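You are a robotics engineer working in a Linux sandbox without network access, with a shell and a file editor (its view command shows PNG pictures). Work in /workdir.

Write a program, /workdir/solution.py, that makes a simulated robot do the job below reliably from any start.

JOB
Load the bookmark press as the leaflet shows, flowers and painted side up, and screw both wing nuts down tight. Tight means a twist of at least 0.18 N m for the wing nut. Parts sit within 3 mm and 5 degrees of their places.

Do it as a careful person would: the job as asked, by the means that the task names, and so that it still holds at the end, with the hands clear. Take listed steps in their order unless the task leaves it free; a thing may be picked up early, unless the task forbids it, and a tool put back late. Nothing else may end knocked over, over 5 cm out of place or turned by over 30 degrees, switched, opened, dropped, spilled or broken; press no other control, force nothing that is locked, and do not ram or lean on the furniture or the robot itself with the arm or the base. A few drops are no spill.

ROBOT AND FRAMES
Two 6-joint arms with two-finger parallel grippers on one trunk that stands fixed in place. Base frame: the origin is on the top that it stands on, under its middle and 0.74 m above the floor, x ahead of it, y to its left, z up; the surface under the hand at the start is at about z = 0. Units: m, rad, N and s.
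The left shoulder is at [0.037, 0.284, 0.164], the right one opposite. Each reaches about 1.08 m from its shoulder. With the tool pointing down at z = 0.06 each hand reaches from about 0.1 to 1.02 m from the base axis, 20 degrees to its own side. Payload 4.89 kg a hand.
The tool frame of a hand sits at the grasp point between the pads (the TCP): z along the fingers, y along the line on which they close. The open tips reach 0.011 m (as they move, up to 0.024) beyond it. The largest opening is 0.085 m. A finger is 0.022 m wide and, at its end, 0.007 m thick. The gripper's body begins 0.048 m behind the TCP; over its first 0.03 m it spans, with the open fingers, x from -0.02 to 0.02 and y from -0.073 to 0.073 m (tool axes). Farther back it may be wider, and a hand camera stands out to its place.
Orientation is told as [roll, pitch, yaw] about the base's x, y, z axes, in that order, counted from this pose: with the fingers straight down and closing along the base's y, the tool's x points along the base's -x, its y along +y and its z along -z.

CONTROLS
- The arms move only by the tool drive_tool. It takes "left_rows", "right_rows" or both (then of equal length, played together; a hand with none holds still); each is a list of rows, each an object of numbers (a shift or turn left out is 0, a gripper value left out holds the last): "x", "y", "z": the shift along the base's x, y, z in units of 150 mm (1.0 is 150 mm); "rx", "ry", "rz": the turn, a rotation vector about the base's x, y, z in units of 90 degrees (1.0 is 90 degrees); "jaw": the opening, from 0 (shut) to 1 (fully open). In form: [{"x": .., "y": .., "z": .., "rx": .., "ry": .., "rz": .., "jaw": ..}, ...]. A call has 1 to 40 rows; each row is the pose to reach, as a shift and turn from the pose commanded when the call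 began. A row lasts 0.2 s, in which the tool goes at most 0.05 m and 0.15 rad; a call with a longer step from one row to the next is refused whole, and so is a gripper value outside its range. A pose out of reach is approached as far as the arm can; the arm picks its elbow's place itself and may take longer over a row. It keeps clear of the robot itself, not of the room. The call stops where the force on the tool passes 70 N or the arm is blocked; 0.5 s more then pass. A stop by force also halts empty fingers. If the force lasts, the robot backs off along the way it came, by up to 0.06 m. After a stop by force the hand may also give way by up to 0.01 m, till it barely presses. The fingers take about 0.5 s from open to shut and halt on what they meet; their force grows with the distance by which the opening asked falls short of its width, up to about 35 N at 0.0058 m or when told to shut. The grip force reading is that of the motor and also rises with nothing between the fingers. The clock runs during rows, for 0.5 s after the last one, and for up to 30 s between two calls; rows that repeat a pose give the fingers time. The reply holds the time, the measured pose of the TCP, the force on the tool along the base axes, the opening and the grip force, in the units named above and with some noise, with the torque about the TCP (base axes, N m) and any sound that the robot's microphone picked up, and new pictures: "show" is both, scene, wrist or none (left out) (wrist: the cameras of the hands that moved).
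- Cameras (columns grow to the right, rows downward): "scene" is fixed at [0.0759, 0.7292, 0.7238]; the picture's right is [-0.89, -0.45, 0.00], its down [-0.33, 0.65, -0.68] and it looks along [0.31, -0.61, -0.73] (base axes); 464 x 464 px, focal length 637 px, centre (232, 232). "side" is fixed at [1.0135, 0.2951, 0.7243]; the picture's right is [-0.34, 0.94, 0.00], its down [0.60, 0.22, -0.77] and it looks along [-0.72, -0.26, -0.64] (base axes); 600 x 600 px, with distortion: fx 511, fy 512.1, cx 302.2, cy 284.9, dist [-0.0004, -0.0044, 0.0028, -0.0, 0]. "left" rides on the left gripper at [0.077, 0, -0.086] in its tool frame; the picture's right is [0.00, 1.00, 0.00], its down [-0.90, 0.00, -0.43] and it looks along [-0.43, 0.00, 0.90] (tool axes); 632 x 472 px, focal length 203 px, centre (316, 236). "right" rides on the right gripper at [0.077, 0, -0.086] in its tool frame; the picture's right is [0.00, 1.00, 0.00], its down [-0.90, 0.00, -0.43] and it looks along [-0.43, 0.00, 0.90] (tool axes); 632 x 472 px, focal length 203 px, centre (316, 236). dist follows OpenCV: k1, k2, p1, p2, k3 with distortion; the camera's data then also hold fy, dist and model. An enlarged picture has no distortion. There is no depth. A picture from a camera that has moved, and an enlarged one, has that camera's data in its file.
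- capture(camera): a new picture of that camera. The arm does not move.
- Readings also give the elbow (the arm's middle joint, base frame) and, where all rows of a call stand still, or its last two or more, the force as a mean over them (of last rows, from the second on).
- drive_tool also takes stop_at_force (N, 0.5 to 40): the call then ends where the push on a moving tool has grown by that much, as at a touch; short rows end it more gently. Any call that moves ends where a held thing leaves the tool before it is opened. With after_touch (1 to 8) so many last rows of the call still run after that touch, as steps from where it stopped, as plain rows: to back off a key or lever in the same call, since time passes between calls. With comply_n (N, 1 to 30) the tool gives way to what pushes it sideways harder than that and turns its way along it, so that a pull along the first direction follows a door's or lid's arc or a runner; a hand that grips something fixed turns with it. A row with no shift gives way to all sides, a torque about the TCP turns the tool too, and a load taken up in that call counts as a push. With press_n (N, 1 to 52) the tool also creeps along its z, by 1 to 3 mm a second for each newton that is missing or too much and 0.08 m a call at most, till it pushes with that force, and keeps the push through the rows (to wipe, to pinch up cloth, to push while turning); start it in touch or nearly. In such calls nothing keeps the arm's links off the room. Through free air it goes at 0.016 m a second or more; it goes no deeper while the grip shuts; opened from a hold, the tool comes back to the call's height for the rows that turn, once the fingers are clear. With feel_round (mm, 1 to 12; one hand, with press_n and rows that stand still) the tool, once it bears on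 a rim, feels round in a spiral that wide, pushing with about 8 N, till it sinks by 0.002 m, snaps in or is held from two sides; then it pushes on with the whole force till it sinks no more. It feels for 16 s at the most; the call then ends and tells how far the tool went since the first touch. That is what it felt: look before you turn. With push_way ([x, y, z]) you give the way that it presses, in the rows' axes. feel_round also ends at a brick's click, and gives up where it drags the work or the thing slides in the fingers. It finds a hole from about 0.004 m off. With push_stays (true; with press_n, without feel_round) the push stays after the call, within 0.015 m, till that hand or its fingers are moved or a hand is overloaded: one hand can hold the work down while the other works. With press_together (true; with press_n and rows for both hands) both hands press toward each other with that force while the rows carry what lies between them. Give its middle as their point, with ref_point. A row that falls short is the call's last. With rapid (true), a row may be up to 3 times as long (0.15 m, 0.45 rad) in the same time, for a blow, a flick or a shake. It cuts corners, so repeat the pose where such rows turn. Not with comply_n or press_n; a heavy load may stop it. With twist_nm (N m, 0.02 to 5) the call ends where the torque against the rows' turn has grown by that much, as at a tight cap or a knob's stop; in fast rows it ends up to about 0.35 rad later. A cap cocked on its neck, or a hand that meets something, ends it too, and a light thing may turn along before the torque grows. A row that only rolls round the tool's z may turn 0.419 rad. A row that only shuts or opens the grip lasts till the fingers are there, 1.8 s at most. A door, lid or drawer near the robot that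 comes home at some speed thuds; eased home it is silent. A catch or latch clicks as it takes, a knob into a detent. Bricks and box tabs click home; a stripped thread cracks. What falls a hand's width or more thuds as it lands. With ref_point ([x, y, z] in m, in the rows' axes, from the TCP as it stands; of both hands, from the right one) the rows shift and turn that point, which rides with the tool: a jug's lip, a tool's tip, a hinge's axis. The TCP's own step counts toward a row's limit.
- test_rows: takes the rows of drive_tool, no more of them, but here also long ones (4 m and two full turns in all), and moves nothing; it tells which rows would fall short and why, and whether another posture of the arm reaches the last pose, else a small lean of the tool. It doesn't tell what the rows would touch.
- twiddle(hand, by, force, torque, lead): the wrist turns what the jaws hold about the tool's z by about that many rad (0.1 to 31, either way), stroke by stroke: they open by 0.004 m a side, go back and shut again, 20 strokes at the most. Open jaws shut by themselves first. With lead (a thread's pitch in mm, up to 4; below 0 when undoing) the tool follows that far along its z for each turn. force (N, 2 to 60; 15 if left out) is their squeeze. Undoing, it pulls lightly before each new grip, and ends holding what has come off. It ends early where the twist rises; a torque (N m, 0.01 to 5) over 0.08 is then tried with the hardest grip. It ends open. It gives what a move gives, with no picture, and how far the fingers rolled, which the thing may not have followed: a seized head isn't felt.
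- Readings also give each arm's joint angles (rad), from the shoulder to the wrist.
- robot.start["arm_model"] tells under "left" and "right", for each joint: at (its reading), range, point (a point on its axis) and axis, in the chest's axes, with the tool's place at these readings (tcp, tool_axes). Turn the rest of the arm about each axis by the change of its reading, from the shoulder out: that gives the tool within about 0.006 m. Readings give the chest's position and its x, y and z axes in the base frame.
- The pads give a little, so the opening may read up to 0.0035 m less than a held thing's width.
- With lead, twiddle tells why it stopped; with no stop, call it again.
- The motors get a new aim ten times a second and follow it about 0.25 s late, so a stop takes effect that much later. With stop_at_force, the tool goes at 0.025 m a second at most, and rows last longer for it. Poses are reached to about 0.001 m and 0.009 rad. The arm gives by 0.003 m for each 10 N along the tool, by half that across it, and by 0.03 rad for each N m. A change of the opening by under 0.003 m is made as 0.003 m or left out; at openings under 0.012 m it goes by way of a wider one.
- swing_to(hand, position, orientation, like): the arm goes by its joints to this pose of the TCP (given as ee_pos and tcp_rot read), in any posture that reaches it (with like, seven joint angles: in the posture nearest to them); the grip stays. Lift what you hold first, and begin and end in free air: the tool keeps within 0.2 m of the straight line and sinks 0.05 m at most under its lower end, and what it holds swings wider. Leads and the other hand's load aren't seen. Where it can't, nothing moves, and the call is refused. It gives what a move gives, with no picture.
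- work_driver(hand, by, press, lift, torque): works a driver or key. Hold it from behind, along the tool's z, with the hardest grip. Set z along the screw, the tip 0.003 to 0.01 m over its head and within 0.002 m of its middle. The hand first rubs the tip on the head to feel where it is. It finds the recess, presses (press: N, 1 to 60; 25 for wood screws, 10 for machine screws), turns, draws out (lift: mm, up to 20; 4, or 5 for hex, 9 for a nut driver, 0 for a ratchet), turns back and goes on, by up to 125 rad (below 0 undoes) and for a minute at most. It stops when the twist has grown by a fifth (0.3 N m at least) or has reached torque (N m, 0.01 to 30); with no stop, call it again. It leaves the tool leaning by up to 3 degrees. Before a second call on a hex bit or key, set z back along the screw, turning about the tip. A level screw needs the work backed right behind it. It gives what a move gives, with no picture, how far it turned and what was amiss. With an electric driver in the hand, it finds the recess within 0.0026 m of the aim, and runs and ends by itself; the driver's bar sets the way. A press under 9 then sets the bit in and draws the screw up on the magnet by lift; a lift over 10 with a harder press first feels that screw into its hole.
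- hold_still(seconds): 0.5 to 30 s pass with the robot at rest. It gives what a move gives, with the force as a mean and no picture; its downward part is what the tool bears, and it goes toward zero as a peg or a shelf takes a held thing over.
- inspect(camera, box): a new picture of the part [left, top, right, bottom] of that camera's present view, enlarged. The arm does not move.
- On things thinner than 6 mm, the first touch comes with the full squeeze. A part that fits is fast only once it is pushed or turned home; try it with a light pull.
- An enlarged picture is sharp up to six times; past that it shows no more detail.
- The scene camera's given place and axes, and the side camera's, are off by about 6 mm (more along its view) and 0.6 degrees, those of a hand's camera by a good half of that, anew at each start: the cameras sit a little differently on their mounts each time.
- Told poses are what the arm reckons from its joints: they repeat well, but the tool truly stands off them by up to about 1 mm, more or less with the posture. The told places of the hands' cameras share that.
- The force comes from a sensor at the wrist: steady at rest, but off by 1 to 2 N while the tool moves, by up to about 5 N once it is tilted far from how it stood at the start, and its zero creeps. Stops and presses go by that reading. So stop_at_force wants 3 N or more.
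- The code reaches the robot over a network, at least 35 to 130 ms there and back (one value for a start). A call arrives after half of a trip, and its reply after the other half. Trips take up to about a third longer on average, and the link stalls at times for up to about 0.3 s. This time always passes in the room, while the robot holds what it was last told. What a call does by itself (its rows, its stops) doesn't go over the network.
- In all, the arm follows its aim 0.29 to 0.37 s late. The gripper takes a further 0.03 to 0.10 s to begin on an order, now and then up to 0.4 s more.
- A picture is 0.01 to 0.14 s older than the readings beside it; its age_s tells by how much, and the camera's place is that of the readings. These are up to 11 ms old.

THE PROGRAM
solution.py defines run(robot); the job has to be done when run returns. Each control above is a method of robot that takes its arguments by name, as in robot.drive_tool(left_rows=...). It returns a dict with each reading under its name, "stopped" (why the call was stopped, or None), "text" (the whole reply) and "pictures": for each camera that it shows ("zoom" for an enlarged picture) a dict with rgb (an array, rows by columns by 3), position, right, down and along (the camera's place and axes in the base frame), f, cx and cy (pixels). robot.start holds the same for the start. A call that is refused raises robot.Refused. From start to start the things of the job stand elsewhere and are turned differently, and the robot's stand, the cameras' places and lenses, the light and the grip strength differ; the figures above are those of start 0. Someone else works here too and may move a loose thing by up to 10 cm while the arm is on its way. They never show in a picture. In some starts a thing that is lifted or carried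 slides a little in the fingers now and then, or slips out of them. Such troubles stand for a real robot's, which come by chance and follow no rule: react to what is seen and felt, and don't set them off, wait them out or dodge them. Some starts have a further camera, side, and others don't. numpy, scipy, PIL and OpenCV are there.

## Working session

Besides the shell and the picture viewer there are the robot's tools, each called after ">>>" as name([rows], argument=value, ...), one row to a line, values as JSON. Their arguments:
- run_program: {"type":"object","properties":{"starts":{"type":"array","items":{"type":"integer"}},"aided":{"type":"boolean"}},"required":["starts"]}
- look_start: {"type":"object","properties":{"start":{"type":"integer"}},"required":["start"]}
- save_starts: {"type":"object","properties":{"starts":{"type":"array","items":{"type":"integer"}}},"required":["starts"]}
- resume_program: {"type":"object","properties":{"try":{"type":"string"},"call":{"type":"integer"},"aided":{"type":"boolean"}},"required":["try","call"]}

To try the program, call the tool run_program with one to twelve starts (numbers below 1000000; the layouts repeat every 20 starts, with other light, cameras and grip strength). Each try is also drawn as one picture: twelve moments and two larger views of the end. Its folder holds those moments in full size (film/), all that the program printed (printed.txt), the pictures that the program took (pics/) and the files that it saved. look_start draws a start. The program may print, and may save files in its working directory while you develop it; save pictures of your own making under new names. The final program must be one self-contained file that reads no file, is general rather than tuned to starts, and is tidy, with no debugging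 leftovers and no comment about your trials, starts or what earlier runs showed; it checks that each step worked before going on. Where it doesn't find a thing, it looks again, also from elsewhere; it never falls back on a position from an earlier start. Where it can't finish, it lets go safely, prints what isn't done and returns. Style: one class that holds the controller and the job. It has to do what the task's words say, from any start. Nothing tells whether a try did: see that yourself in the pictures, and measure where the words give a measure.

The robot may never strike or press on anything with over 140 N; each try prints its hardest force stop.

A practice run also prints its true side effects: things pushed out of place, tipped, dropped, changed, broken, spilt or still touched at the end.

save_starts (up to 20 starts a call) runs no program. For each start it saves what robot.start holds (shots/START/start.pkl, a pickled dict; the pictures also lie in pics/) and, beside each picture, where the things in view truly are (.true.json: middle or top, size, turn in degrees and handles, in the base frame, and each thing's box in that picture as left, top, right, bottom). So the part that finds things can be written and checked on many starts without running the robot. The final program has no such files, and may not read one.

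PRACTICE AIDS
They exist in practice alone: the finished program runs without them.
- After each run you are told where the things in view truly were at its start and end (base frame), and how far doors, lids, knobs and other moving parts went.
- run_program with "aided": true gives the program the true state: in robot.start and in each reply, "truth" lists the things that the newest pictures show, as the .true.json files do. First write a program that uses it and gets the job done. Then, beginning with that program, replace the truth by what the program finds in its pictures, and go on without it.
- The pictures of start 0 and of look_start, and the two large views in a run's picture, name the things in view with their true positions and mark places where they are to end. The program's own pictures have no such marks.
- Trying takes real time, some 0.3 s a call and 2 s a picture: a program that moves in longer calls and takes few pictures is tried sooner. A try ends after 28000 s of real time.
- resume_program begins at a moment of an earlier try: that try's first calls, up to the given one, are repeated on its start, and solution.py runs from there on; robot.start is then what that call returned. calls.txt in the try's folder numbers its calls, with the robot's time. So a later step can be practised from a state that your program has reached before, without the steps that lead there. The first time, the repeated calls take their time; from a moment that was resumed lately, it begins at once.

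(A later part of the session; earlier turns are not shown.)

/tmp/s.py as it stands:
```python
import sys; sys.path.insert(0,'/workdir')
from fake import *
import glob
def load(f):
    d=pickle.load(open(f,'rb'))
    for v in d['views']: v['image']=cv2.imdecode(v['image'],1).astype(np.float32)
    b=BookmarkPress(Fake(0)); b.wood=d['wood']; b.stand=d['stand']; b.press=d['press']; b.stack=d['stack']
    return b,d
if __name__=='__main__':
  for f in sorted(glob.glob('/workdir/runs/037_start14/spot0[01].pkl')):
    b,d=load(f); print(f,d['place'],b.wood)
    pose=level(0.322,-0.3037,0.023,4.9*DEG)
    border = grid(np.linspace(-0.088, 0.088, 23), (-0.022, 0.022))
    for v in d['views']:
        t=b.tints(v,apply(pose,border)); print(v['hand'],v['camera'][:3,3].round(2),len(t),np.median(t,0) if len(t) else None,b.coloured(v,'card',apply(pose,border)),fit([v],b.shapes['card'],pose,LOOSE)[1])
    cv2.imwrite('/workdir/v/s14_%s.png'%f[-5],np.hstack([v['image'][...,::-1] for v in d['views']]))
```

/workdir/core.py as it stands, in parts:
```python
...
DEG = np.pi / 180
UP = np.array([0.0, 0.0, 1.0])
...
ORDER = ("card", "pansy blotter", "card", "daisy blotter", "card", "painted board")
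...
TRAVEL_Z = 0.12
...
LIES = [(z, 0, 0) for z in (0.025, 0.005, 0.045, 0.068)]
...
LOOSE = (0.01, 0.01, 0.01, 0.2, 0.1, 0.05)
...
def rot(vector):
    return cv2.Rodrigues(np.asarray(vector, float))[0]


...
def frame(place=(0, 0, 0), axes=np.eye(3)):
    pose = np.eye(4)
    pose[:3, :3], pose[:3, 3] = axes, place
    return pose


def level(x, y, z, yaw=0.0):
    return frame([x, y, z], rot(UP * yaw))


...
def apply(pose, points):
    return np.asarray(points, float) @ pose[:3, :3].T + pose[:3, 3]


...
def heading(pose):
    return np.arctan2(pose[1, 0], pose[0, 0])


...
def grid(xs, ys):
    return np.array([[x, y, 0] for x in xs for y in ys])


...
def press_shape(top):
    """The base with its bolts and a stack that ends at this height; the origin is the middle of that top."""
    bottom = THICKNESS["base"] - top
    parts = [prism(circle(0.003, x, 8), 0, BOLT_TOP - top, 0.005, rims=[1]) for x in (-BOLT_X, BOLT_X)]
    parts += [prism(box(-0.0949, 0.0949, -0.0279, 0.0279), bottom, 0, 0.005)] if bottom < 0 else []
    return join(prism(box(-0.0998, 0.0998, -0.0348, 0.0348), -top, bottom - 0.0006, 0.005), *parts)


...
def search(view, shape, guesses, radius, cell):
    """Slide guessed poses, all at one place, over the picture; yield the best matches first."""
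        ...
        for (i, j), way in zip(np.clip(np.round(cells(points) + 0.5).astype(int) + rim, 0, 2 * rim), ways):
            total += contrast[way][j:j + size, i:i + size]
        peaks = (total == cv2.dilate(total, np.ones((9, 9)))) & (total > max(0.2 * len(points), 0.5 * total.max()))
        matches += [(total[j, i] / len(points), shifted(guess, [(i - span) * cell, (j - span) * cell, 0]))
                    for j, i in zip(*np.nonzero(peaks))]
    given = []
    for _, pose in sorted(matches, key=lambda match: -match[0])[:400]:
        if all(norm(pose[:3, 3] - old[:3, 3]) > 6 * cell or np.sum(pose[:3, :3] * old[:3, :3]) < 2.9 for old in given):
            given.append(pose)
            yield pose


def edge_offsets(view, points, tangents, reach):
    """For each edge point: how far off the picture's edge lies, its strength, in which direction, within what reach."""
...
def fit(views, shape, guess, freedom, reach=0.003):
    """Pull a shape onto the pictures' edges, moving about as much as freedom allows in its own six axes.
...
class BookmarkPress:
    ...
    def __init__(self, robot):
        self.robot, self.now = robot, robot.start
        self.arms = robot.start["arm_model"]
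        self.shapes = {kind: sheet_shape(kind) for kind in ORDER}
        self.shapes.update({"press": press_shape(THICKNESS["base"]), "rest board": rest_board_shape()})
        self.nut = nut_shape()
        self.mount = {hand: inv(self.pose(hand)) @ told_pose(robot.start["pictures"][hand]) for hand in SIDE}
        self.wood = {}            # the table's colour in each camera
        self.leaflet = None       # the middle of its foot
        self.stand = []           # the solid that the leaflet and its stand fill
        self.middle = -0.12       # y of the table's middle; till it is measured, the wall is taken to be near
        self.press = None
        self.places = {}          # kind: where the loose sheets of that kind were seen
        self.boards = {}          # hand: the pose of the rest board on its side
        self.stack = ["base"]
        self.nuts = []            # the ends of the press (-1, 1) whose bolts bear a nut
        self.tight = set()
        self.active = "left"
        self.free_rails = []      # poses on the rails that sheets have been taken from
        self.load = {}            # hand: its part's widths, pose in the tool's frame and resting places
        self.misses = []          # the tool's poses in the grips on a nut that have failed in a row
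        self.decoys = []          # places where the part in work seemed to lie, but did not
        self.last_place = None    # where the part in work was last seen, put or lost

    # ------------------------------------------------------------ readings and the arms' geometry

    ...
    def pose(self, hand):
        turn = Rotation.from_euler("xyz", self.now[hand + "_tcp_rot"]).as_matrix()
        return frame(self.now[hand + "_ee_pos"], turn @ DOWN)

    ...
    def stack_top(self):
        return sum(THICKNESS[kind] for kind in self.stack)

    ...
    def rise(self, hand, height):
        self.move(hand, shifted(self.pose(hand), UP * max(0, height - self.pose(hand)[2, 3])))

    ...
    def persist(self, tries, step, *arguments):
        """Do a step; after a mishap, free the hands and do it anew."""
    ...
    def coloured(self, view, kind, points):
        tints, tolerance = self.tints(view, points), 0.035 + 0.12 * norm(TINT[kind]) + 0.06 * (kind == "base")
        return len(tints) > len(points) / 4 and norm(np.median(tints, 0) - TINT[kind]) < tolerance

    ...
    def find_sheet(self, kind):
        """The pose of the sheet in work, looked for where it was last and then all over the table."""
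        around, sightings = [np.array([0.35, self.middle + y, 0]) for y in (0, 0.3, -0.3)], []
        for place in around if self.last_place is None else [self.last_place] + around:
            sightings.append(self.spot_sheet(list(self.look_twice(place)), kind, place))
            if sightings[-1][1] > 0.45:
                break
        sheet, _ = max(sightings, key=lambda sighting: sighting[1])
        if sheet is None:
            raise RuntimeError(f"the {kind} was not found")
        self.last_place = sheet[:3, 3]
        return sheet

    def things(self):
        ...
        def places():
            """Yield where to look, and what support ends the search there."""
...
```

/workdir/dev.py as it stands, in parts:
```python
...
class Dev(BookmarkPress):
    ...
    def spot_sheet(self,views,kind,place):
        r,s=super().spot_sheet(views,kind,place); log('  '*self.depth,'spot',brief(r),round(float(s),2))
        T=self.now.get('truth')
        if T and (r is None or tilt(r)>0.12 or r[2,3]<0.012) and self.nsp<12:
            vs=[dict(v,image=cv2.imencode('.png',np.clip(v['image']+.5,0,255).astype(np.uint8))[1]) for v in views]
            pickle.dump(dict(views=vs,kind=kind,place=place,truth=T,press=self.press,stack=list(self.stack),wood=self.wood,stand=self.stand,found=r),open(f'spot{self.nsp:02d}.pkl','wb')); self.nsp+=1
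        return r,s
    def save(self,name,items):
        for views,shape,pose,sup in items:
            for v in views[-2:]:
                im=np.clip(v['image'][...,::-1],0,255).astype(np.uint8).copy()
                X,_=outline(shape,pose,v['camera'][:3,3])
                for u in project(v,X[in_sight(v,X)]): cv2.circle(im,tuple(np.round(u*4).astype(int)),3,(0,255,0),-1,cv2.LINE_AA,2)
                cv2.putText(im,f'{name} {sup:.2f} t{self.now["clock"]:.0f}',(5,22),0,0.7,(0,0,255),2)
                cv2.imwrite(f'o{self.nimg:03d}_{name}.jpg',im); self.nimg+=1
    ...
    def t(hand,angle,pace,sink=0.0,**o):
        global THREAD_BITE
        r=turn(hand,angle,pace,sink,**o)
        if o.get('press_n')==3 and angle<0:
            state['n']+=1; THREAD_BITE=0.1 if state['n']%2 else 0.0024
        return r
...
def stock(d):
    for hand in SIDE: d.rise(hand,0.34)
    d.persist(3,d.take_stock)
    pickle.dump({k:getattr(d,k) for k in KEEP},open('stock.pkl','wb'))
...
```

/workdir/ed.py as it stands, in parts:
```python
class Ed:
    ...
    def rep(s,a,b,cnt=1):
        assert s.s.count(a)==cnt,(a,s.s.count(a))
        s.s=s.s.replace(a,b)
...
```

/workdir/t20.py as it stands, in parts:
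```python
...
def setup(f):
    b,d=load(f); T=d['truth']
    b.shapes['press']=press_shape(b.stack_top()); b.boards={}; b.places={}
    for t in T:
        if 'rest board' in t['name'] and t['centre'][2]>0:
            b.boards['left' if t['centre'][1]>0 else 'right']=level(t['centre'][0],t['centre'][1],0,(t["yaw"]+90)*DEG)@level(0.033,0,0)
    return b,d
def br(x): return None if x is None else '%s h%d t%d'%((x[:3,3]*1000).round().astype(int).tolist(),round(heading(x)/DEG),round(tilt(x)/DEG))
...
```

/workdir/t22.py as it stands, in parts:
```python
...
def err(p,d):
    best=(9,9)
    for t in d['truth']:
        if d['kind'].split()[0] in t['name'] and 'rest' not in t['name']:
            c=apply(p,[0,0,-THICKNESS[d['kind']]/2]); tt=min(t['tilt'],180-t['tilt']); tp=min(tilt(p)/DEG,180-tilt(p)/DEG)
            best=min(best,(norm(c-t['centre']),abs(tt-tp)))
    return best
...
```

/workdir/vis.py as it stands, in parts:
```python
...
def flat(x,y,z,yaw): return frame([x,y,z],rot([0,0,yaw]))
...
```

View /workdir/m.png

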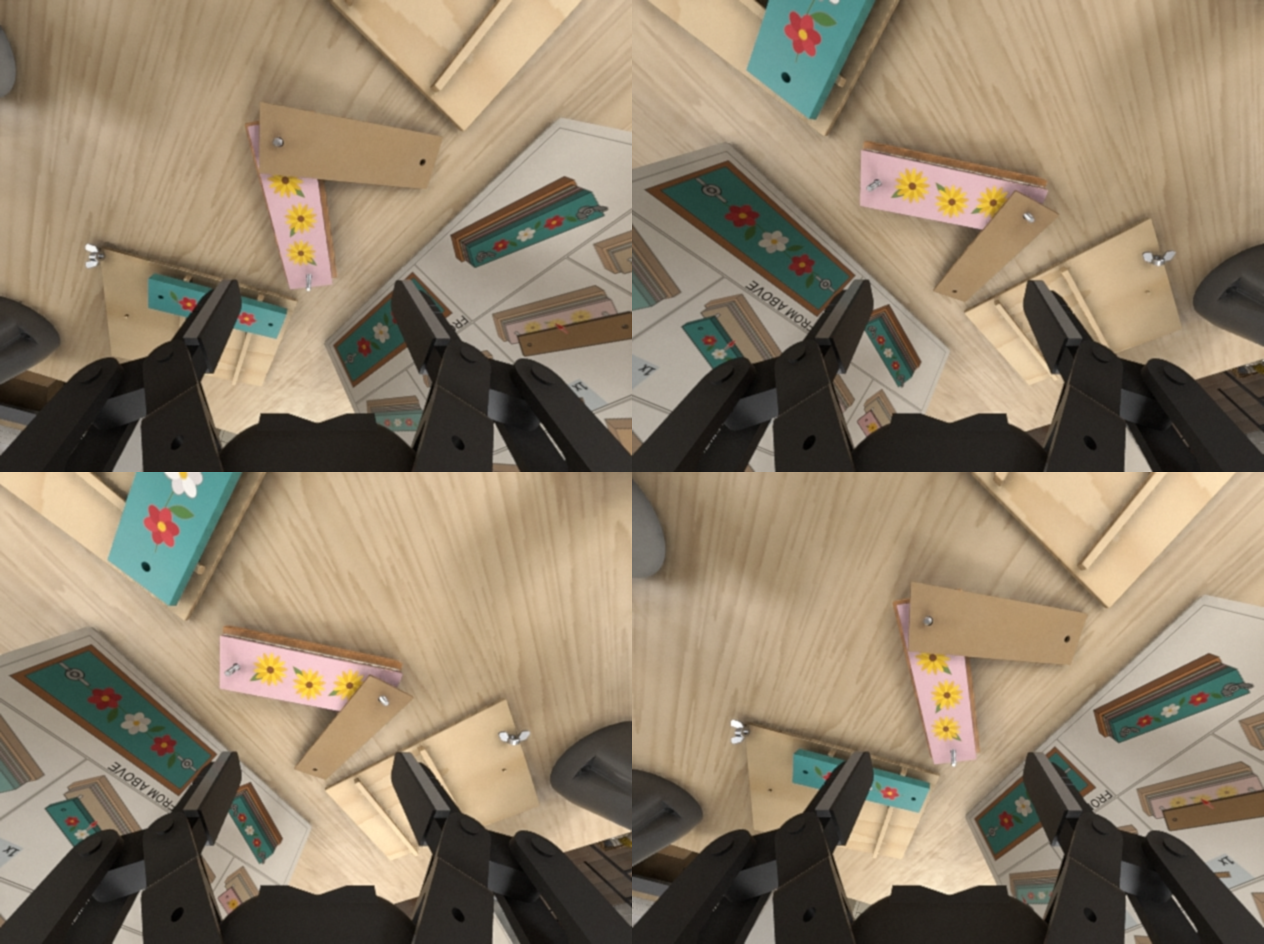

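```bash
cd /workdir && cat > t24.py <<'E'
from t20 import *
for f in sorted(glob.glob('runs/059_start703/spot0[45].pkl')):
    b,d=setup(f); views=d['views']; shape=b.shapes['card']; place=d['place']
    border = grid(np.linspace(-0.088, 0.088, 23), (-0.022, 0.022))
    for z,slope,bank in ((0.038,17,0),(0.018,8,0),(0.025,0,0),(0.03,15,0)):
        lean = frame(axes=rot([0, slope*DEG, 0]) @ rot([bank, 0, 0]))
        guesses = [level(*place[:2],z, yaw * DEG) @ lean for yaw in range(-87, 91, 3)]
        for v in views:
            allm=list(search(v,shape,guesses,0.16,0.002))
            near=[(i,br(m),b.coloured(v,'card',apply(m,border))) for i,m in enumerate(allm) if norm(m[:2,3]-(0.364,0.135))<0.03]
            print(f[-10:],z,slope,len(allm),near[:4])
            for i,m in enumerate(allm):
                if norm(m[:2,3]-(0.364,0.135))<0.03:
                    p,s=fit([v],shape,m,LOOSE,0.004); p2,s2=fit(views,shape,p,LOOSE,0.004); print('    ',i,br(p),round(s,2),br(p2),round(s2,2))
E
python3 t24.py
```

```text
spot04.pkl 0.038 17 157 [(0, '[361, 133, 38] h21 t17', np.True_), (30, '[357, 147, 38] h9 t17', np.True_), (124, '[381, 149, 38] h9 t17', np.True_), (135, '[365, 121, 38] h33 t17', np.True_)]
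     0 [361, 133, 40] h22 t18 0.22 [362, 134, 38] h22 t18 0.21
     30 [355, 147, 40] h9 t17 0.17 [354, 146, 41] h9 t17 0.21
     124 [380, 149, 39] h9 t18 0.16 [380, 150, 37] h9 t18 0.17
     135 [364, 121, 38] h33 t16 0.14 [365, 121, 39] h33 t15 0.22
spot04.pkl 0.038 17 151 [(1, '[361, 129, 38] h24 t17', np.True_), (11, '[371, 115, 38] h39 t17', np.True_), (67, '[379, 131, 38] h33 t17', np.True_), (139, '[345, 139, 38] h51 t17', np.True_)]
     1 [360, 128, 39] h24 t17 0.27 [360, 129, 38] h24 t16 0.24
     11 [371, 115, 39] h39 t16 0.34 [371, 115, 38] h39 t17 0.27
     67 [379, 131, 39] h33 t18 0.21 [379, 131, 41] h33 t19 0.19
     139 [344, 139, 37] h51 t17 0.2 [344, 138, 37] h51 t17 0.19
     150 [357, 149, 36] h10 t18 0.19 [358, 148, 37] h11 t19 0.19
spot04.pkl 0.018 8 150 [(0, '[363, 135, 18] h24 t8', np.True_), (13, '[357, 151, 18] h12 t8', np.True_), (29, '[389, 149, 18] h30 t8', np.True_), (79, '[371, 119, 18] h39 t8', np.True_)]
     0 [361, 134, 20] h26 t8 0.29 [361, 135, 20] h27 t9 0.36
     13 [356, 151, 20] h13 t8 0.18 [356, 151, 21] h13 t8 0.23
     29 [388, 147, 22] h28 t10 0.3 [386, 147, 24] h28 t11 0.27
     79 [371, 119, 23] h40 t10 0.23 [371, 120, 24] h40 t14 0.29
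     85 [340, 129, 18] h18 t7 0.17 [340, 129, 19] h18 t7 0.19
spot04.pkl 0.018 8 154 [(0, '[361, 141, 18] h21 t8', np.True_), (9, '[373, 119, 18] h39 t8', np.True_), (12, '[341, 133, 18] h15 t8', np.True_), (22, '[379, 147, 18] h27 t8', np.True_)]
     0 [361, 140, 21] h23 t9 0.45 [361, 139, 23] h24 t10 0.37
     9 [373, 118, 20] h39 t10 0.28 [372, 118, 21] h39 t11 0.24
     12 [341, 133, 17] h15 t8 0.18 [342, 134, 18] h15 t6 0.18
     22 [378, 149, 16] h26 t10 0.37 [377, 148, 17] h26 t12 0.3
     104 [355, 163, 16] h3 t8 0.2 [356, 164, 16] h2 t8 0.19
     112 [361, 132, 19] h52 t8 0.22 [361, 131, 20] h52 t7 0.21
spot04.pkl 0.025 0 159 [(0, '[357, 131, 25] h27 t0', np.True_), (17, '[349, 147, 25] h15 t0', np.True_), (48, '[373, 139, 25] h33 t0', np.True_), (92, '[367, 117, 25] h42 t0', np.True_)]
     0 [356, 132, 26] h26 t6 0.38 [357, 132, 26] h26 t5 0.3
     17 [349, 147, 26] h15 t1 0.23 [349, 146, 26] h15 t3 0.22
     48 [372, 139, 24] h32 t2 0.2 [370, 138, 24] h31 t4 0.21
     92 [367, 117, 22] h42 t4 0.23 [367, 117, 22] h41 t6 0.23
spot04.pkl 0.025 0 165 [(3, '[353, 135, 25] h18 t0', np.True_), (4, '[367, 141, 25] h21 t0', np.True_), (43, '[361, 113, 25] h36 t0', np.True_), (84, '[347, 159, 25] h0 t0', np.False_)]
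     3 [353, 135, 25] h20 t2 0.35 [353, 135, 25] h21 t3 0.28
     4 [365, 141, 24] h21 t5 0.41 [365, 141, 24] h21 t6 0.31
     43 [361, 112, 25] h36 t1 0.27 [362, 112, 24] h36 t5 0.22
     84 [346, 158, 27] h0 t3 0.28 [346, 157, 29] h0 t2 0.24
     99 [374, 125, 23] h32 t3 0.28 [374, 125, 23] h32 t5 0.22
     124 [347, 123, 26] h30 t2 0.24 [348, 124, 23] h30 t3 0.28
spot04.pkl 0.03 15 152 [(0, '[365, 135, 30] h21 t15', np.True_), (21, '[357, 149, 30] h9 t15', np.True_), (42, '[389, 145, 30] h18 t15', np.True_), (100, '[367, 123, 30] h33 t15', np.True_)]
     0 [365, 135, 32] h22 t17 0.24 [365, 135, 30] h22 t16 0.25
     21 [356, 149, 29] h9 t15 0.19 [357, 149, 31] h10 t16 0.18
     42 [389, 145, 30] h18 t15 0.15 [389, 145, 29] h19 t14 0.16
     100 [366, 123, 26] h33 t14 0.19 [367, 122, 26] h33 t14 0.23
spot04.pkl 0.03 15 155 [(1, '[361, 135, 30] h24 t15', np.True_), (9, '[373, 117, 30] h39 t15', np.True_), (108, '[345, 121, 30] h30 t15', np.True_), (153, '[363, 127, 30] h51 t15', np.True_)]
     1 [361, 138, 24] h25 t13 0.33 [362, 137, 26] h25 t12 0.39
     9 [371, 117, 31] h39 t15 0.26 [371, 117, 31] h39 t15 0.22
     108 [343, 121, 28] h29 t14 0.17 [343, 122, 29] h29 t12 0.23
     153 [363, 125, 33] h51 t15 0.23 [363, 126, 32] h51 t14 0.2
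spot05.pkl 0.038 17 148 [(1, '[358, 127, 38] h24 t17', np.True_), (6, '[342, 121, 38] h27 t17', np.True_), (14, '[370, 113, 38] h39 t17', np.True_), (20, '[374, 133, 38] h30 t17', np.True_)]
     1 [358, 128, 38] h24 t16 0.29 [359, 128, 37] h24 t16 0.25
     6 [342, 125, 34] h28 t16 0.42 [342, 124, 36] h27 t15 0.42
     14 [368, 113, 40] h39 t17 0.28 [368, 113, 41] h39 t16 0.23
     20 [374, 135, 37] h30 t19 0.35 [374, 135, 36] h29 t19 0.27
     114 [360, 124, 41] h52 t17 0.2 [360, 124, 40] h52 t18 0.2
spot05.pkl 0.038 17 146 [(0, '[358, 131, 38] h24 t17', np.True_), (10, '[354, 143, 38] h12 t17', np.True_), (15, '[374, 139, 38] h27 t17', np.True_)]
     0 [357, 132, 38] h25 t17 0.22 [357, 132, 36] h27 t17 0.33
     10 [354, 143, 39] h13 t18 0.21 [354, 143, 39] h13 t18 0.21
     15 [373, 139, 29] h27 t15 0.5 [373, 140, 28] h27 t14 0.4
spot05.pkl 0.018 8 149 [(1, '[362, 139, 18] h21 t8', np.True_), (7, '[340, 131, 18] h24 t8', np.True_), (11, '[372, 119, 18] h39 t8', np.True_), (25, '[388, 151, 18] h27 t8', np.True_)]
     1 [362, 140, 19] h23 t8 0.4 [362, 140, 20] h23 t9 0.35
     7 [339, 133, 17] h25 t11 0.37 [339, 133, 16] h25 t13 0.3
     11 [372, 119, 19] h39 t7 0.27 [371, 119, 22] h39 t8 0.26
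     25 [387, 152, 16] h26 t10 0.36 [386, 152, 16] h26 t12 0.27
     98 [363, 131, 17] h51 t8 0.2 [364, 130, 17] h51 t8 0.18
     102 [339, 150, 20] h54 t8 0.24 [339, 149, 20] h54 t9 0.24
spot05.pkl 0.018 8 154 [(0, '[364, 133, 18] h24 t8', np.True_), (12, '[356, 151, 18] h12 t8', np.True_), (20, '[380, 143, 18] h30 t8', np.True_), (43, '[372, 117, 18] h39 t8', np.True_)]
     0 [363, 134, 19] h25 t9 0.25 [363, 135, 20] h26 t9 0.28
     12 [357, 152, 20] h13 t8 0.23 [357, 152, 19] h14 t9 0.24
     20 [379, 142, 22] h28 t11 0.32 [379, 143, 24] h28 t13 0.31
     43 [371, 117, 20] h40 t7 0.23 [371, 118, 22] h40 t7 0.26
     62 [341, 129, 19] h18 t8 0.19 [341, 129, 19] h18 t8 0.18
spot05.pkl 0.025 0 156 [(2, '[350, 133, 25] h18 t0', np.True_), (5, '[370, 141, 25] h21 t0', np.True_), (35, '[356, 115, 25] h33 t0', np.True_), (76, '[374, 121, 25] h36 t0', np.True_)]
     2 [350, 133, 25] h19 t2 0.37 [350, 133, 26] h20 t3 0.29
     5 [371, 141, 26] h21 t2 0.38 [371, 141, 27] h21 t2 0.29
     35 [357, 115, 26] h33 t3 0.29 [358, 115, 26] h33 t4 0.23
     76 [374, 122, 23] h36 t0 0.27 [374, 121, 23] h36 t2 0.21
spot05.pkl 0.025 0 158 [(1, '[354, 129, 25] h27 t0', np.True_), (7, '[348, 147, 25] h15 t0', np.True_), (110, '[366, 115, 25] h42 t0', np.True_), (137, '[374, 153, 25] h18 t0', np.False_)]
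     1 [355, 131, 26] h26 t4 0.35 [355, 131, 26] h26 t3 0.31
     7 [348, 147, 25] h15 t1 0.23 [349, 146, 26] h15 t1 0.19
     110 [366, 115, 24] h42 t2 0.23 [366, 116, 25] h42 t3 0.22
     137 [374, 154, 27] h18 t2 0.15 [374, 154, 27] h18 t2 0.15
spot05.pkl 0.03 15 148 [(1, '[362, 133, 30] h24 t15', np.True_), (10, '[370, 117, 30] h39 t15', np.True_), (11, '[340, 125, 30] h27 t15', np.True_), (53, '[350, 117, 30] h33 t15', np.True_)]
     1 [363, 133, 31] h24 t15 0.25 [364, 133, 31] h25 t15 0.3
     10 [369, 116, 34] h39 t16 0.28 [369, 116, 33] h39 t16 0.23
     11 [339, 127, 29] h28 t15 0.41 [339, 127, 27] h28 t15 0.3
     53 [351, 117, 31] h32 t15 0.22 [351, 117, 30] h32 t15 0.18
     117 [362, 128, 32] h52 t15 0.18 [362, 128, 32] h52 t15 0.19
     130 [344, 143, 31] h51 t16 0.2 [344, 144, 30] h51 t16 0.21
spot05.pkl 0.03 15 141 [(0, '[362, 133, 30] h24 t15', np.True_), (10, '[356, 147, 30] h9 t15', np.True_), (50, '[378, 139, 30] h30 t15', np.True_)]
     0 [364, 134, 30] h25 t15 0.28 [364, 135, 30] h27 t15 0.63
     10 [355, 147, 30] h10 t15 0.2 [355, 147, 32] h10 t16 0.2
     50 [377, 140, 31] h29 t16 0.22 [377, 141, 30] h29 t15 0.27
```

```bash
cd /workdir && cat t21.py; echo ------; cat t22.py; echo ------; cat t23.py; ls cand | wc -l; ls runs/*/spot*.pkl | wc -l; nproc; sed -n 150,200p dev.py
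```

```text
import sys; sys.path.insert(0,'/tmp')
from t20 import *
import time,os
def sharpen(b,views,kind,sheet,support):
    eye=np.mean([v['camera'][:3,3] for v in views],0)
    for _ in range(3):
        starts=[shifted(sheet,(eye-sheet[:3,3])*n)@frame(axes=rot([bank*DEG,0,0])) for n in (-0.1,-0.05,0,0.05,0.1) for bank in (-8,0,8)]
        p,s=max((fit(views,b.shapes[kind],st,LOOSE,0.004) for st in starts),key=lambda r:r[1])
        if s<support+0.01: break
        sheet,support=p,s
    return sheet,support
files=sorted(glob.glob('runs/*/spot*.pkl'),reverse=True)[int(sys.argv[1])::2]
for f in files:
    out='cand/'+f[5:].replace('/','_')
    if os.path.exists(out): continue
    try:
        b,d=setup(f); kind=d['kind']; views=d['views']; place=d['place']; t=time.time()
        raw=[]
        for i,(z,slope,bank) in enumerate(LIES):
            for p,s in b.any_way_round(views,kind,(*place[:2],z),0.16,LOOSE,slope*DEG,bank*DEG): raw.append((i,p,s))
        t1=time.time()-t
        def feat(p,s):
            face=b.top_side(views,kind,p)
            return dict(pose=p,s=s,sd=fit(views,detail(kind),p,(1e-5,)*6,0.001)[1],afloat=room(apply(p,b.shapes[kind]['edges'][:,0]),[TABLE,*b.things()]),may=b.may_lie(p),face=None if face is None else tilt(face),lev=b.top_side(views,kind,b.levelled(views,kind,p,s)))
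        C=[]
        for i,p,s in raw:
            c=feat(p,s); c['i']=i
            if c['may'] and c['face'] is not None: c['sharp']=feat(*sharpen(b,views,kind,p,s))
            C.append(c)
        pickle.dump(dict(C=C,kind=kind,place=place,truth=d['truth'],found=d['found'],t=(t1,time.time()-t),press=b.press),open(out,'wb'))
    except Exception as e: print(f,repr(e),flush=True)
------
import sys; sys.path.insert(0,'/tmp')
from t20 import *
def err(p,d):
    best=(9,9)
    for t in d['truth']:
        if d['kind'].split()[0] in t['name'] and 'rest' not in t['name']:
            c=apply(p,[0,0,-THICKNESS[d['kind']]/2]); tt=min(t['tilt'],180-t['tilt']); tp=min(tilt(p)/DEG,180-tilt(p)/DEG)
            best=min(best,(norm(c-t['centre']),abs(tt-tp)))
    return best
def good(p,d):
    e=err(p,d); return e[0]<0.004 and e[1]<5
if __name__=='__main__':
    G=[];B=[]
    for f in sorted(glob.glob('cand/*')):
        d=pickle.load(open(f,'rb'))
        for c in d['C']:
            if 'sharp' in c:
                s=c['sharp']; e=err(s['pose'],d)
                if s['face'] is None or not s['may'] or s['afloat']>0.012: continue
                (G if good(s['pose'],d) else B).append((d['kind']=='card',s['s'],s['sd'],s['afloat']*1000,e[0]*1000,e[1],f[5:]))
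    for name,L in (('good',G),('bad',B)):
        for card in (True,False):
            A=np.array([l[1:4] for l in L if l[0]==card])
            if len(A): print(name,'card' if card else 'other',len(A),'\n',np.percentile(A,[0,2,10,50,90,98,100],axis=0).T.round(2))
------
import sys; sys.path.insert(0,'/tmp')
from t22 import *
def select(d,new,least=0.0):
    place=d['place']; dist=lambda p: norm(p[:2,3]-place[:2]); found=[]; L={}
    for i in range(len(LIES)):
        m=[]
        for c in d['C']:
            if c['i']!=i: continue
            if new and 'sharp' in c and c['s']<0.62 and c['sharp']['s']>c['s']+0.04 and c['sharp']['may']: c=c['sharp']
            s=c['s']
            ok=c['may'] and c['afloat']<0.012 and c['face'] is not None and (s>0.56 or c['face']<(65 if new else 75)*DEG)
            if new: ok=ok and s>least
            if ok: m.append((c['pose'],s)); L[id(c['pose'])]=c['lev']
        found=distinct(found+m)
        if any(s>0.62 and dist(p)<0.05 for p,s in found): break
    found.sort(key=lambda m: dist(m[0])-0.3*m[1])
    for p,s in found:
        if L[id(p)] is not None: return L[id(p)],s
    return None,0
from collections import Counter
cnt=Counter()
for f in sorted(glob.glob('cand/*')):
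    d=pickle.load(open(f,'rb')); R=[select(d,False),select(d,True,0.0)]
    tags=['none' if p is None else 'good' if good(p,d) else 'near' if err(p,d)[0]<0.008 and err(p,d)[1]<12 else 'BAD' for p,s in R]
    cnt[tuple(tags)]+=1
    if tags[0]!=tags[1] or 'BAD' in tags or (tags[1]=='good' and R[1][1]<0.47): print(f[5:-4],d['kind'][:5],*[f'{t} {s:.2f}'+('' if p is None else ' e%d/%d'%(err(p,d)[0]*1000,err(p,d)[1])) for t,(p,s) in zip(tags,R)],sep=' | ')
print(cnt)
187
226
2
def sheetdrops(d):
    def plan(st,rng):
        for hand in SIDE: d.rise(hand,0.34)
        d.persist(3,d.take_stock); out=[]
        try:
            for kind in ORDER:
                d.last_place=None; st['left']=1; n=len(TROUBLE)
                if d.places[kind]:
                    d.free_rails.insert(0,d.places[kind].pop()); d.last_place=d.free_rails[0][:3,3]
                d.persist(12,d.lay,kind); out.append(len(TROUBLE)-n)
        except RuntimeError as e: out.append('FAILED '+str(e))
        for hand in SIDE: d.let_go(hand)
        print(out); del TROUBLE[:]
    dropper(d,lambda w:w[0]>0.04,(2,30),plan)
SCENARIO=sheetdrops
ARM612={'left': {'at': [0.27786, 0.12741, 0.0, 1.62665, 1.75528, 1.56905, 0.27786], 'range': [[-2.96706, 2.96706], [-1.65806, 1.95477], [0.0, 0.0], [0.03491, 2.86234], [-1.15192, 4.76475], [-2.96706, 2.96706], [-3.05433, 3.05433]], 'point': [[0.06, 0.42, 0.0], [0.0221, 0.2873, 0.0], [0.0221, 0.2873, 0.0], [0.11, 0.3985, 0.4216], [0.4806, 0.2927, 0.3502], [0.4458, 0.1706, 0.3502], [0.542, 0.143, 0.2503]], 'axis': [[0.0, 0.0, -1.0], [0.2743, 0.9616, 0.0], [0.0, 0.0, 0.0], [0.2743, 0.9616, 0.0], [-0.2743, -0.9616, 0.0], [0.9616, -0.2743, 0.0013], [-0.0008, 0.002, 1.0]], 'slides': [False, False, False, False, False, False, False], 'tcp': [0.5422, 0.1427, 0.1083], 'tool_axes':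 [[-1.0, 0.0, -0.0008], [0.0001, 1.0, -0.002], [0.0008, -0.002, -1.0]]}, 'right': {'at': [-0.17104, 0.0644, 0.0, 1.59855, 1.66365, 1.57289, -0.17139], 'range': [[-2.96706, 2.96706], [-1.65806, 1.95477], [0.0, 0.0], [0.03491, 2.86234], [-1.15192, 4.76475], [-2.96706, 2.96706], [-3.05433, 3.05433]], 'point': [[0.06, -0.42, 0.0], [0.0835, -0.284, 0.0], [0.0835, -0.284, 0.0], [0.0882, -0.4178, 0.4242], [0.4728, -0.4842, 0.3881], [0.4944, -0.3591, 0.3881], [0.593, -0.3763, 0.2882]], 'axis': [[0.0, 0.0, 1.0], [0.1703, 0.9854, 0.0], [0.0, 0.0, 0.0], [0.1703, 0.9854, 0.0], [-0.1703, -0.9854, 0.0], [-0.9854, 0.1703, -0.0007], [0.0004, -0.0022, -1.0]], 'slides': [False, False, False, False, False, False, False], 'tcp': [0.5931, -0.3766, 0.1461], 'tool_axes': [[-1.0, -0.0002, -0.0004], [-0.0002, 1.0, -0.0022], [0.0004, -0.0022, -1.0]]}}
def run(robot):
    if not (robot.start.get('pictures') or {}).get('right'):
        robot.start.setdefault('arm_model',ARM612)
        robot.start['pictures']={h:robot.capture(camera=h)['pictures'][h] for h in SIDE}
    d=Dev(robot); t=time.process_time()
    try: SCENARIO(d) if SCENARIO else d.run()
    except Exception: log(traceback.format_exc()); print(traceback.format_exc()[-600:])
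    log('mount',{h:(m[:3,3]*1000).round(1).tolist() for h,m in d.mount.items()},'boards',[brief(b@level(-0.033,0,0)) for b in d.boards.values()],'leaflet',brief(d.leaflet),'cpu',time.process_time()-t)
    print('; '.join(t.replace('the held thing left the tool','SLIP').replace('stopped in ','')[:50] for t in TROUBLE)[:330])
```

```bash
cd /workdir && cat > t25.py <<'E'
import sys; sys.path.insert(0,'/tmp')
from t22 import *
import os,time
cv2.setNumThreads(1)
def corr(match,middle,eye,mode):
    if mode==0: return match
    place=match[:3,3]; sight=(place-eye)/norm(place-eye)
    x,y=(match[:3,:2]-np.outer(place-middle,match[2,:2])/(eye[2]-middle[2])).T
    x=x/norm(x)
    y=y-(y@x)*x
    if mode==2:
        s=sight-(sight@x)*x; s/=norm(s); flat=y-(y@s)*s
        y=flat+np.copysign(np.sqrt(max(0,1-flat@flat)),y@s)*s
    y/=norm(y)
    return frame(place,np.c_[x,y,np.cross(x,y)])
os.makedirs('cand2',exist_ok=True)
border = grid(np.linspace(-0.088, 0.088, 23), (-0.022, 0.022))
for f in sorted(glob.glob('runs/*/spot*.pkl'),reverse=True)[int(sys.argv[1])::2]:
    out='cand2/'+f[5:].replace('/','_')
    if os.path.exists(out): continue
    try:
        b,d=setup(f); kind=d['kind']; views=d['views']; place=d['place']; shape=b.shapes[kind]
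        T=[t for t in d['truth'] if kind.split()[0] in t['name'] and 'rest' not in t['name'] and 6<t['tilt']<174 and np.abs(np.array(t['centre'][:2])-place[:2]).max()<0.15]
        if not T: continue
        c=np.array(T[0]['centre']); R=[[],[],[]]
        for i,(z,slope,bank) in enumerate(LIES):
            if not (slope or bank): continue
            lean = frame(axes=rot([0, slope*DEG, 0]) @ rot([bank*DEG, 0, 0]))
            guesses = [level(*place[:2],z, yaw * DEG) @ lean for yaw in range(-87, 91, 3)]
            for v in views:
                ms=list(itertools.islice((p for p in search(v,shape,guesses,0.16,0.002) if b.coloured(v,kind,apply(p,border))),6))
                for m in ms:
                    if norm(m[:2,3]-c[:2])>0.04: continue
                    for mode in range(3):
                        r=fit([v],shape,corr(m,guesses[0][:3,3],v['camera'][:3,3],mode),LOOSE,0.004)
                        if r[1]>0.35: r=fit(views,shape,r[0],LOOSE,0.004)
                        if r[1]>0.46: R[mode].append((i,r[1],*err(r[0],d)))
        pickle.dump(dict(R=R,off=norm(c[:2]-place[:2]),tilt=T[0]['tilt'],kind=kind),open(out,'wb'))
    except Exception as e: print(f,repr(e),flush=True)
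E
(OMP_NUM_THREADS=1 python3 t25.py 0 > t25a.log 2>&1 &) ; (OMP_NUM_THREADS=1 python3 t25.py 1 > t25b.log 2>&1 &) ; sleep 560; ls cand2 | wc -l; cat t25a.log t25b.log | head
```

```text
60
```

```bash
cd /workdir && sleep 200; pgrep -f t25.py; cat > t26.py <<'E'
import glob,pickle,numpy as np
tot=np.zeros(3); anyg=np.zeros(3); n=0
for f in sorted(glob.glob('cand2/*')):
    d=pickle.load(open(f,'rb')); g=[sum(e<0.004 and a<5 for i,s,e,a in r) for r in d['R']]; bad=[len(r)-x for r,x in zip(d['R'],g)]
    tot+=g; anyg+=np.array(g)>0; n+=1
    if min(g)<3: print(f[6:-4],d['kind'][:5],d['tilt'],round(d['off']*1000),g,bad)
print(n,tot,anyg)
E
python3 t26.py
```

```text
13232
13234
028_start1_spot01 card 25 52 [np.int64(3), np.int64(3), np.int64(2)] [np.int64(0), np.int64(0), np.int64(1)]
028_start8_spot00 pansy 13 2 [np.int64(0), np.int64(0), np.int64(0)] [np.int64(3), np.int64(3), np.int64(3)]
029_start12_spot00 card 30 46 [np.int64(2), np.int64(2), np.int64(2)] [np.int64(4), np.int64(2), np.int64(2)]
029_start1_spot08 daisy 10 4 [np.int64(2), np.int64(2), np.int64(2)] [np.int64(4), np.int64(2), np.int64(3)]
029_start1_spot09 card 52 45 [np.int64(2), np.int64(2), np.int64(1)] [np.int64(0), np.int64(0), np.int64(0)]
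029_start1_spot10 card 52 124 [0, 0, 0] [0, 0, 0]
029_start8_spot00 pansy 55 14 [np.int64(2), np.int64(2), np.int64(2)] [np.int64(3), np.int64(3), np.int64(2)]
029_start8_spot01 pansy 55 95 [np.int64(2), np.int64(2), np.int64(2)] [np.int64(2), np.int64(2), np.int64(1)]
029_start8_spot04 pansy 55 14 [np.int64(2), np.int64(2), np.int64(2)] [np.int64(3), np.int64(2), np.int64(0)]
029_start8_spot05 pansy 55 95 [np.int64(2), np.int64(1), np.int64(1)] [np.int64(1), np.int64(1), np.int64(0)]
029_start8_spot08 pansy 55 14 [np.int64(2), np.int64(2), np.int64(2)] [np.int64(4), np.int64(3), np.int64(1)]
029_start8_spot09 pansy 55 95 [np.int64(1), np.int64(1), np.int64(1)] [np.int64(3), np.int64(3), np.int64(2)]
035_start14_spot00 pansy 13 4 [np.int64(0), np.int64(0), np.int64(0)] [np.int64(5), np.int64(4), np.int64(4)]
041_start215_spot01 pansy 90 16 [np.int64(2), np.int64(0), np.int64(0)] [np.int64(1), np.int64(2), np.int64(2)]
041_start215_spot02 pansy 90 81 [np.int64(2), np.int64(2), np.int64(2)] [np.int64(10), np.int64(7), np.int64(7)]
041_start215_spot05 pansy 90 16 [np.int64(2), np.int64(1), np.int64(1)] [np.int64(3), np.int64(3), np.int64(3)]
041_start215_spot06 pansy 90 81 [np.int64(1), np.int64(2), np.int64(2)] [np.int64(11), np.int64(8), np.int64(8)]
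041_start215_spot09 pansy 90 16 [np.int64(2), np.int64(0), np.int64(0)] [np.int64(2), np.int64(2), np.int64(3)]
041_start215_spot10 pansy 90 81 [np.int64(1), np.int64(1), np.int64(1)] [np.int64(11), np.int64(9), np.int64(9)]
043_start16_spot05 paint 157 127 [np.int64(2), np.int64(3), np.int64(3)] [np.int64(1), np.int64(4), np.int64(4)]
046_start215_spot00 pansy 90 18 [np.int64(1), np.int64(0), np.int64(0)] [np.int64(2), np.int64(3), np.int64(3)]
046_start215_spot01 pansy 90 81 [np.int64(2), np.int64(2), np.int64(2)] [np.int64(7), np.int64(5), np.int64(5)]
053_start511_spot00 card 8 2 [np.int64(0), np.int64(0), np.int64(0)] [np.int64(1), np.int64(2), np.int64(2)]
053_start511_spot01 card 8 1 [np.int64(0), np.int64(0), np.int64(0)] [np.int64(2), np.int64(2), np.int64(2)]
053_start511_spot02 card 8 23 [0, 0, 0] [0, 0, 0]
053_start511_spot05 card 8 1 [np.int64(0), np.int64(0), np.int64(0)] [np.int64(1), np.int64(1), np.int64(1)]
053_start511_spot06 card 8 23 [np.int64(0), 0, 0] [np.int64(1), 0, 0]
053_start514_spot00 card 33 25 [0, 0, 0] [0, 0, 0]
053_start514_spot01 card 33 87 [np.int64(0), 0, 0] [np.int64(1), 0, 0]
057_start612_spot00 card 46 8 [np.int64(0), np.int64(0), np.int64(0)] [np.int64(11), np.int64(11), np.int64(10)]
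057_start612_spot01 card 46 6 [np.int64(0), np.int64(0), np.int64(0)] [np.int64(6), np.int64(6), np.int64(7)]
057_start612_spot02 card 46 24 [np.int64(0), np.int64(0), np.int64(0)] [np.int64(7), np.int64(10), np.int64(8)]
057_start612_spot05 card 46 12 [np.int64(0), np.int64(0), np.int64(0)] [np.int64(10), np.int64(12), np.int64(12)]
057_start612_spot06 card 46 24 [np.int64(0), np.int64(0), np.int64(0)] [np.int64(13), np.int64(16), np.int64(11)]
058_start612_spot00 card 46 8 [np.int64(0), np.int64(0), np.int64(0)] [np.int64(9), np.int64(9), np.int64(8)]
059_start701_spot03 daisy 10 2 [np.int64(1), np.int64(1), np.int64(2)] [np.int64(28), np.int64(32), np.int64(28)]
059_start703_spot03 pansy 54 18 [np.int64(2), np.int64(2), np.int64(2)] [np.int64(1), np.int64(3), np.int64(3)]
059_start703_spot04 card 15 76 [0, np.int64(2), np.int64(2)] [0, np.int64(0), np.int64(0)]
059_start703_spot05 card 15 81 [0, np.int64(2), np.int64(2)] [0, np.int64(0), np.int64(0)]
059_start703_spot08 card 15 76 [0, np.int64(3), np.int64(3)] [0, np.int64(0), np.int64(0)]
059_start703_spot09 card 15 81 [0, np.int64(2), np.int64(2)] [0, np.int64(0), np.int64(0)]
059_start707_spot00 daisy 39 49 [np.int64(2), np.int64(2), np.int64(2)] [np.int64(2), np.int64(3), np.int64(2)]
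059_start710_spot00 card 54 19 [np.int64(2), 0, 0] [np.int64(0), 0, 0]
059_start712_spot00 daisy 38 80 [np.int64(1), np.int64(2), np.int64(1)] [np.int64(1), np.int64(1), np.int64(0)]
82 [281. 293. 299.] [62. 62. 62.]
```

```bash
cd /workdir && pkill -f t25.py; ls runs | tail -22 | tr '\n' ' '; diff <(sed -n '/development wrapper/,$p' runs/058_start612/solution.py) <(sed -n '/development wrapper/,$p' solution.py) | cut -c1-260 | head -60; awk '$0 ~ /59[0-9]\./' runs/059_start703/calls.txt | head -12 | cut -c1-160; cat ed.py
```

```text
053_start523 054_start610 054_start611 054_start612 054_start613 054_start614 054_start615 054_start616 054_start617 054_start618 054_start619 055_start612 057_start612 058_start612 059_start700 059_start701 059_start703 059_start705 059_start707 059_start708 059_start710 059_start712 131,141c131,162
< STOCK612='gASVDQoAAAAAAAB9lCiMBW1vdW50lH2UKIwEbGVmdJSMFm51bXB5Ll9jb3JlLm11bHRpYXJyYXmUjAxfcmVjb25zdHJ1Y3SUk5SMBW51bXB5lIwHbmRhcnJheZSTlEsAhZRDAWKUh5RSlChLAUsESwSGlGgHjAVkdHlwZZSTlIwCZjiUiYiHlFKUKEsDjAE8lE5OTkr/////Sv////9LAHSUYolDgOSkgQOAnU0/0Wtratzj7L82rb94
< def redo612(d):
<     import base64
<     d.__dict__.update(pickle.loads(base64.b64decode(STOCK612)))
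<     d.stack=['base',*ORDER[:4]]; d.shapes['press']=press_shape(d.stack_top())
<     d.free_rails=d.places['card']+d.places['pansy blotter']+d.places['daisy blotter']
<     for k in ORDER[:4]: d.places[k]=[]
<     d.last_place=d.press[:3,3]+0.1*UP
<     d.persist(NTRY,d.lay,'card'); print('DONE')
< NTRY=8
< SCENARIO=redo612
---
> def dropper(d,want,span,plan):
>     rng=np.random.default_rng(int(abs(d.now['left_ee_pos'][0]*1e4+d.robot.start['pictures']['left']['rgb'].sum()))%100000)
>     st={'left':0,'at':None}
>     follow,hold=d.follow,d.take_hold
>     def th(hand,part,widths,rests):
>         st['at']=int(rng.integers(*span)) if st['left']>0 and want(widths) else None
>         return hold(hand,part,widths,rests)
>     def fo(hand,path,**o):
>         if st['at'] is not None and hand in d.load and not o and len(path)<38:
>             if st['at']<len(path):
>                 k=st['at']; st['at']=None; st['left']-=1
>                 rows=d.rows(d.pose(hand),path[:k+2]); rows[k]['jaw']=min(1,(d.opening(hand)+0.006)/0.085)
>                 d.call('drive_tool',**{hand+'_rows':rows}); d.grip(hand,d.opening(hand)+0.003); log('DROP',d.now['clock'],brief(path[k])); raise RuntimeError('DROP')
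>             st['at']-=len(path)
>         return follow(hand,path,**o)
>     d.follow,d.take_hold=fo,th
>     plan(st,rng)
> def sheetdrops(d):
>     def plan(st,rng):
>         for hand in SIDE: d.rise(hand,0.34)
>         d.persist(3,d.take_stock); out=[]
>         try:
>             for kind in ORDER:
>                 d.last_place=None; st['left']=1; n=len(TROUBLE)
>                 if d.places[kind]:
>                     d.free_rails.insert(0,d.places[kind].pop()); d.last_place=d.free_rails[0][:3,3]
>                 d.persist(12,d.lay,kind); out.append(len(TROUBLE)-n)
>         except RuntimeError as e: out.append('FAILED '+str(e))
>         for hand in SIDE: d.let_go(hand)
>         print(out); del TROUBLE[:]
>     dropper(d,lambda w:w[0]>0.04,(2,30),plan)
> SCENARIO=sheetdrops
395 591.0 s drive_tool
396 592.3 s drive_tool
397 593.5 s drive_tool
398 594.6 s drive_tool
399 594.8 s test_rows
400 598.4 s drive_tool
401 598.5 s capture
402 599.9 s drive_tool
700 1592.3 s drive_tool
701 1592.4 s capture
702 1592.6 s test_rows
703 1596.5 s drive_tool
class Ed:
    def __init__(s,f='core.py'): s.f=f; s.s=open(f).read()
    def rep(s,a,b,cnt=1):
        assert s.s.count(a)==cnt,(a,s.s.count(a))
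        s.s=s.s.replace(a,b)
    def block(s,start,end,new):
        i=s.s.index(start); j=s.s.index(end,i+1)
        s.s=s.s[:i]+new+s.s[j:]
    def save(s):
        open(s.f,'w').write(s.s)
        open('solution.py','w').write(open('core.py').read()+open('dev.py').read())
        compile(open('solution.py').read(),'solution.py','exec')
```

```bash
cd /workdir && cat > e1.py <<'E'
from ed import Ed
e=Ed()
e.rep('''            given.append(pose)
            yield pose
''','''            given.append(pose)
            # A sloping shape looks turned when it is seen at another place than the guesses'.
            skew = np.cross(pose[:3, 3] - middle, pose[:3, 0])[2] * pose[2, 0] / (eye[2] - middle[2])
            yield frame(pose[:3, 3], rot(UP * skew) @ pose[:3, :3])
''')
e.rep('''        """The pose of the sheet in work, looked for where it was last and then all over the table."""
        around, sightings = [np.array([0.35, self.middle + y, 0]) for y in (0, 0.3, -0.3)], []
        for place in around if self.last_place is None else [self.last_place] + around:
''','''        """The pose of the sheet in work, looked for where it was last and then all over the table.

        After each search in vain, the next one looks from other places.
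        """
        around, sightings = [np.array([0.35, self.middle + y, 0]) for y in (0, 0.3, -0.3)], []
        aside = rot(UP * 2.4 * self.vain_searches) @ [0.06 * (self.vain_searches > 0), 0, 0]
        for place in aside + (around if self.last_place is None else [self.last_place] + around):
''')
e.rep('''        if sheet is None:
            raise RuntimeError(f"the {kind} was not found")
        self.last_place = sheet[:3, 3]
''','''        if sheet is None:
            self.vain_searches += 1
            raise RuntimeError(f"the {kind} was not found")
        self.last_place, self.vain_searches = sheet[:3, 3], 0
''')
e.rep('''        self.last_place = None    # where the part in work was last seen, put or lost
''','''        self.last_place = None    # where the part in work was last seen, put or lost
        self.vain_searches = 0    # searches for a sheet that have failed in a row
''')
e.save()
e=Ed('dev.py'); e.rep('SCENARIO=sheetdrops','SCENARIO=stock'); e.save()
E
python3 e1.py && cat > t24.py <<'E'
from t20 import *
for f in sorted(glob.glob('runs/059_start703/spot0[45].pkl')):
    b,d=setup(f); p,s=b.spot_sheet(d['views'],'card',d['place']); print(br(p),s)
E
python3 t24.py
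```

```text
[364, 135, 30] h27 t15 0.6116306567685126
[364, 135, 30] h27 t15 0.6334270595768281
```

>>> run_program(starts=[703], aided=true)

```text
start 703: the program ran to its end; ended at 66 s after 50 calls; force stops 0; side effects: none; picture: runs/060_start703/film.png
truly, at the start (base frame, m): bookmark press base middle [0.352, 0.046, 0.031], turned 134.0 degrees; corrugated card middle [0.337, 0.251, 0.021], turned 0.0 degrees; pansy blotter middle [0.379, -0.305, 0.022], turned 15.0 degrees; corrugated card middle [0.357, -0.224, 0.021], turned 15.0 degrees; daisy blotter middle [0.336, 0.419, 0.022], turned 0.0 degrees; corrugated card middle [0.336, 0.335, 0.021], turned 0.0 degrees; painted press board middle [0.335, -0.143, 0.025], turned 15.0 degrees; wing nut middle [0.171, 0.272, 0.016], turned -18.0 degrees; wing nut middle [0.162, -0.167, 0.016], turned -58.0 degrees; bookmark press leaflet middle [0.61, 0.073, 0.133], turned -89.0 degrees; card rest board middle [0.303, 0.335, 0.01], turned -90.0 degrees; pencil sharpener crank middle [0.937, -0.21, 0.119], turned to -0.0 degrees (shut 0.0, open 360.0); brush washer plug middle [0.824, 0.2, 0.06], turned 90.0 degrees; pencil sharpener shavings tray middle [0.876, -0.21, 0.021], slid to 0.0 (shut 0.0, open 0.055); blotter rest board middle [0.325, -0.233, 0.01], turned -75.0 degrees; brush washer cord middle [0.863, 0.195, 0.009]
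truly, at the end (base frame, m): bookmark press base middle [0.352, 0.046, 0.031], turned 134.0 degrees; corrugated card middle [0.337, 0.251, 0.021], turned 0.0 degrees; pansy blotter middle [0.379, -0.305, 0.022], turned 15.0 degrees; corrugated card middle [0.357, -0.224, 0.021], turned 15.0 degrees; daisy blotter middle [0.336, 0.419, 0.022], turned 0.0 degrees; corrugated card middle [0.336, 0.335, 0.021], turned 0.0 degrees; painted press board middle [0.335, -0.143, 0.025], turned 15.0 degrees; wing nut middle [0.171, 0.272, 0.016], turned -18.0 degrees; wing nut middle [0.162, -0.167, 0.016], turned -58.0 degrees; blotter rest board middle [0.325, -0.233, 0.01], turned -75.0 degrees; lantern base middle [0.632, -0.36, -0.163], turned -90.0 degrees; bookmark press leaflet middle [0.61, 0.073, 0.133], turned -89.0 degrees
truly, parts that move: pencil sharpener crank turns from 0 (shut) to 360 (open) degrees: -0 at the start, -0 to -0 on the way, -0 at the end; pencil sharpener shavings tray slides from 0 (shut) to 55 (open) mm: 0 at the start, 0 to 0 on the way, 0 at the end
```

```bash
cd /workdir && cat > e1.py <<'E'
from ed import Ed
import base64,pickle
e=Ed('dev.py')
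S=base64.b64encode(open('runs/060_start703/stock.pkl','rb').read()).decode()
import glob
open('v/dev_base.py','w').write(e.s)
e.rep('SCENARIO=stock',f'''STOCK='{S}'
def redo(d):
    import base64
    d.__dict__.update(pickle.loads(base64.b64decode(STOCK)))
    d.press=level(0.351,0.044,0,heading(d.press))
    d.stack=['base',*ORDER[:4]]; d.shapes['press']=press_shape(d.stack_top())
    d.free_rails=d.places['card']+d.places['pansy blotter']+d.places['daisy blotter']
    for k in ORDER[:4]: d.places[k]=[]
    d.last_place=np.array([0.367,0.059,0.108]); d.rise('left',TRAVEL_Z)
    d.persist(8,d.lay,'card'); print('DONE')
SCENARIO=redo''')
e.save()
E
python3 e1.py; grep -n "arm_model" -r /tmp/*.py fake.py | head -3; python3 - <<'E'
import pickle,glob
print(glob.glob('/workdir/shots/*')[:30])
E
```

```text
['/workdir/shots/3', '/workdir/shots/108', '/workdir/shots/102', '/workdir/shots/106', '/workdir/shots/8', '/workdir/shots/5', '/workdir/shots/17', '/workdir/shots/113', '/workdir/shots/9', '/workdir/shots/2', '/workdir/shots/11', '/workdir/shots/13', '/workdir/shots/112', '/workdir/shots/6', '/workdir/shots/14', '/workdir/shots/19', '/workdir/shots/119', '/workdir/shots/109', '/workdir/shots/100', '/workdir/shots/612', '/workdir/shots/104', '/workdir/shots/215', '/workdir/shots/105', '/workdir/shots/117', '/workdir/shots/118', '/workdir/shots/103', '/workdir/shots/111', '/workdir/shots/7', '/workdir/shots/0', '/workdir/shots/116']
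```

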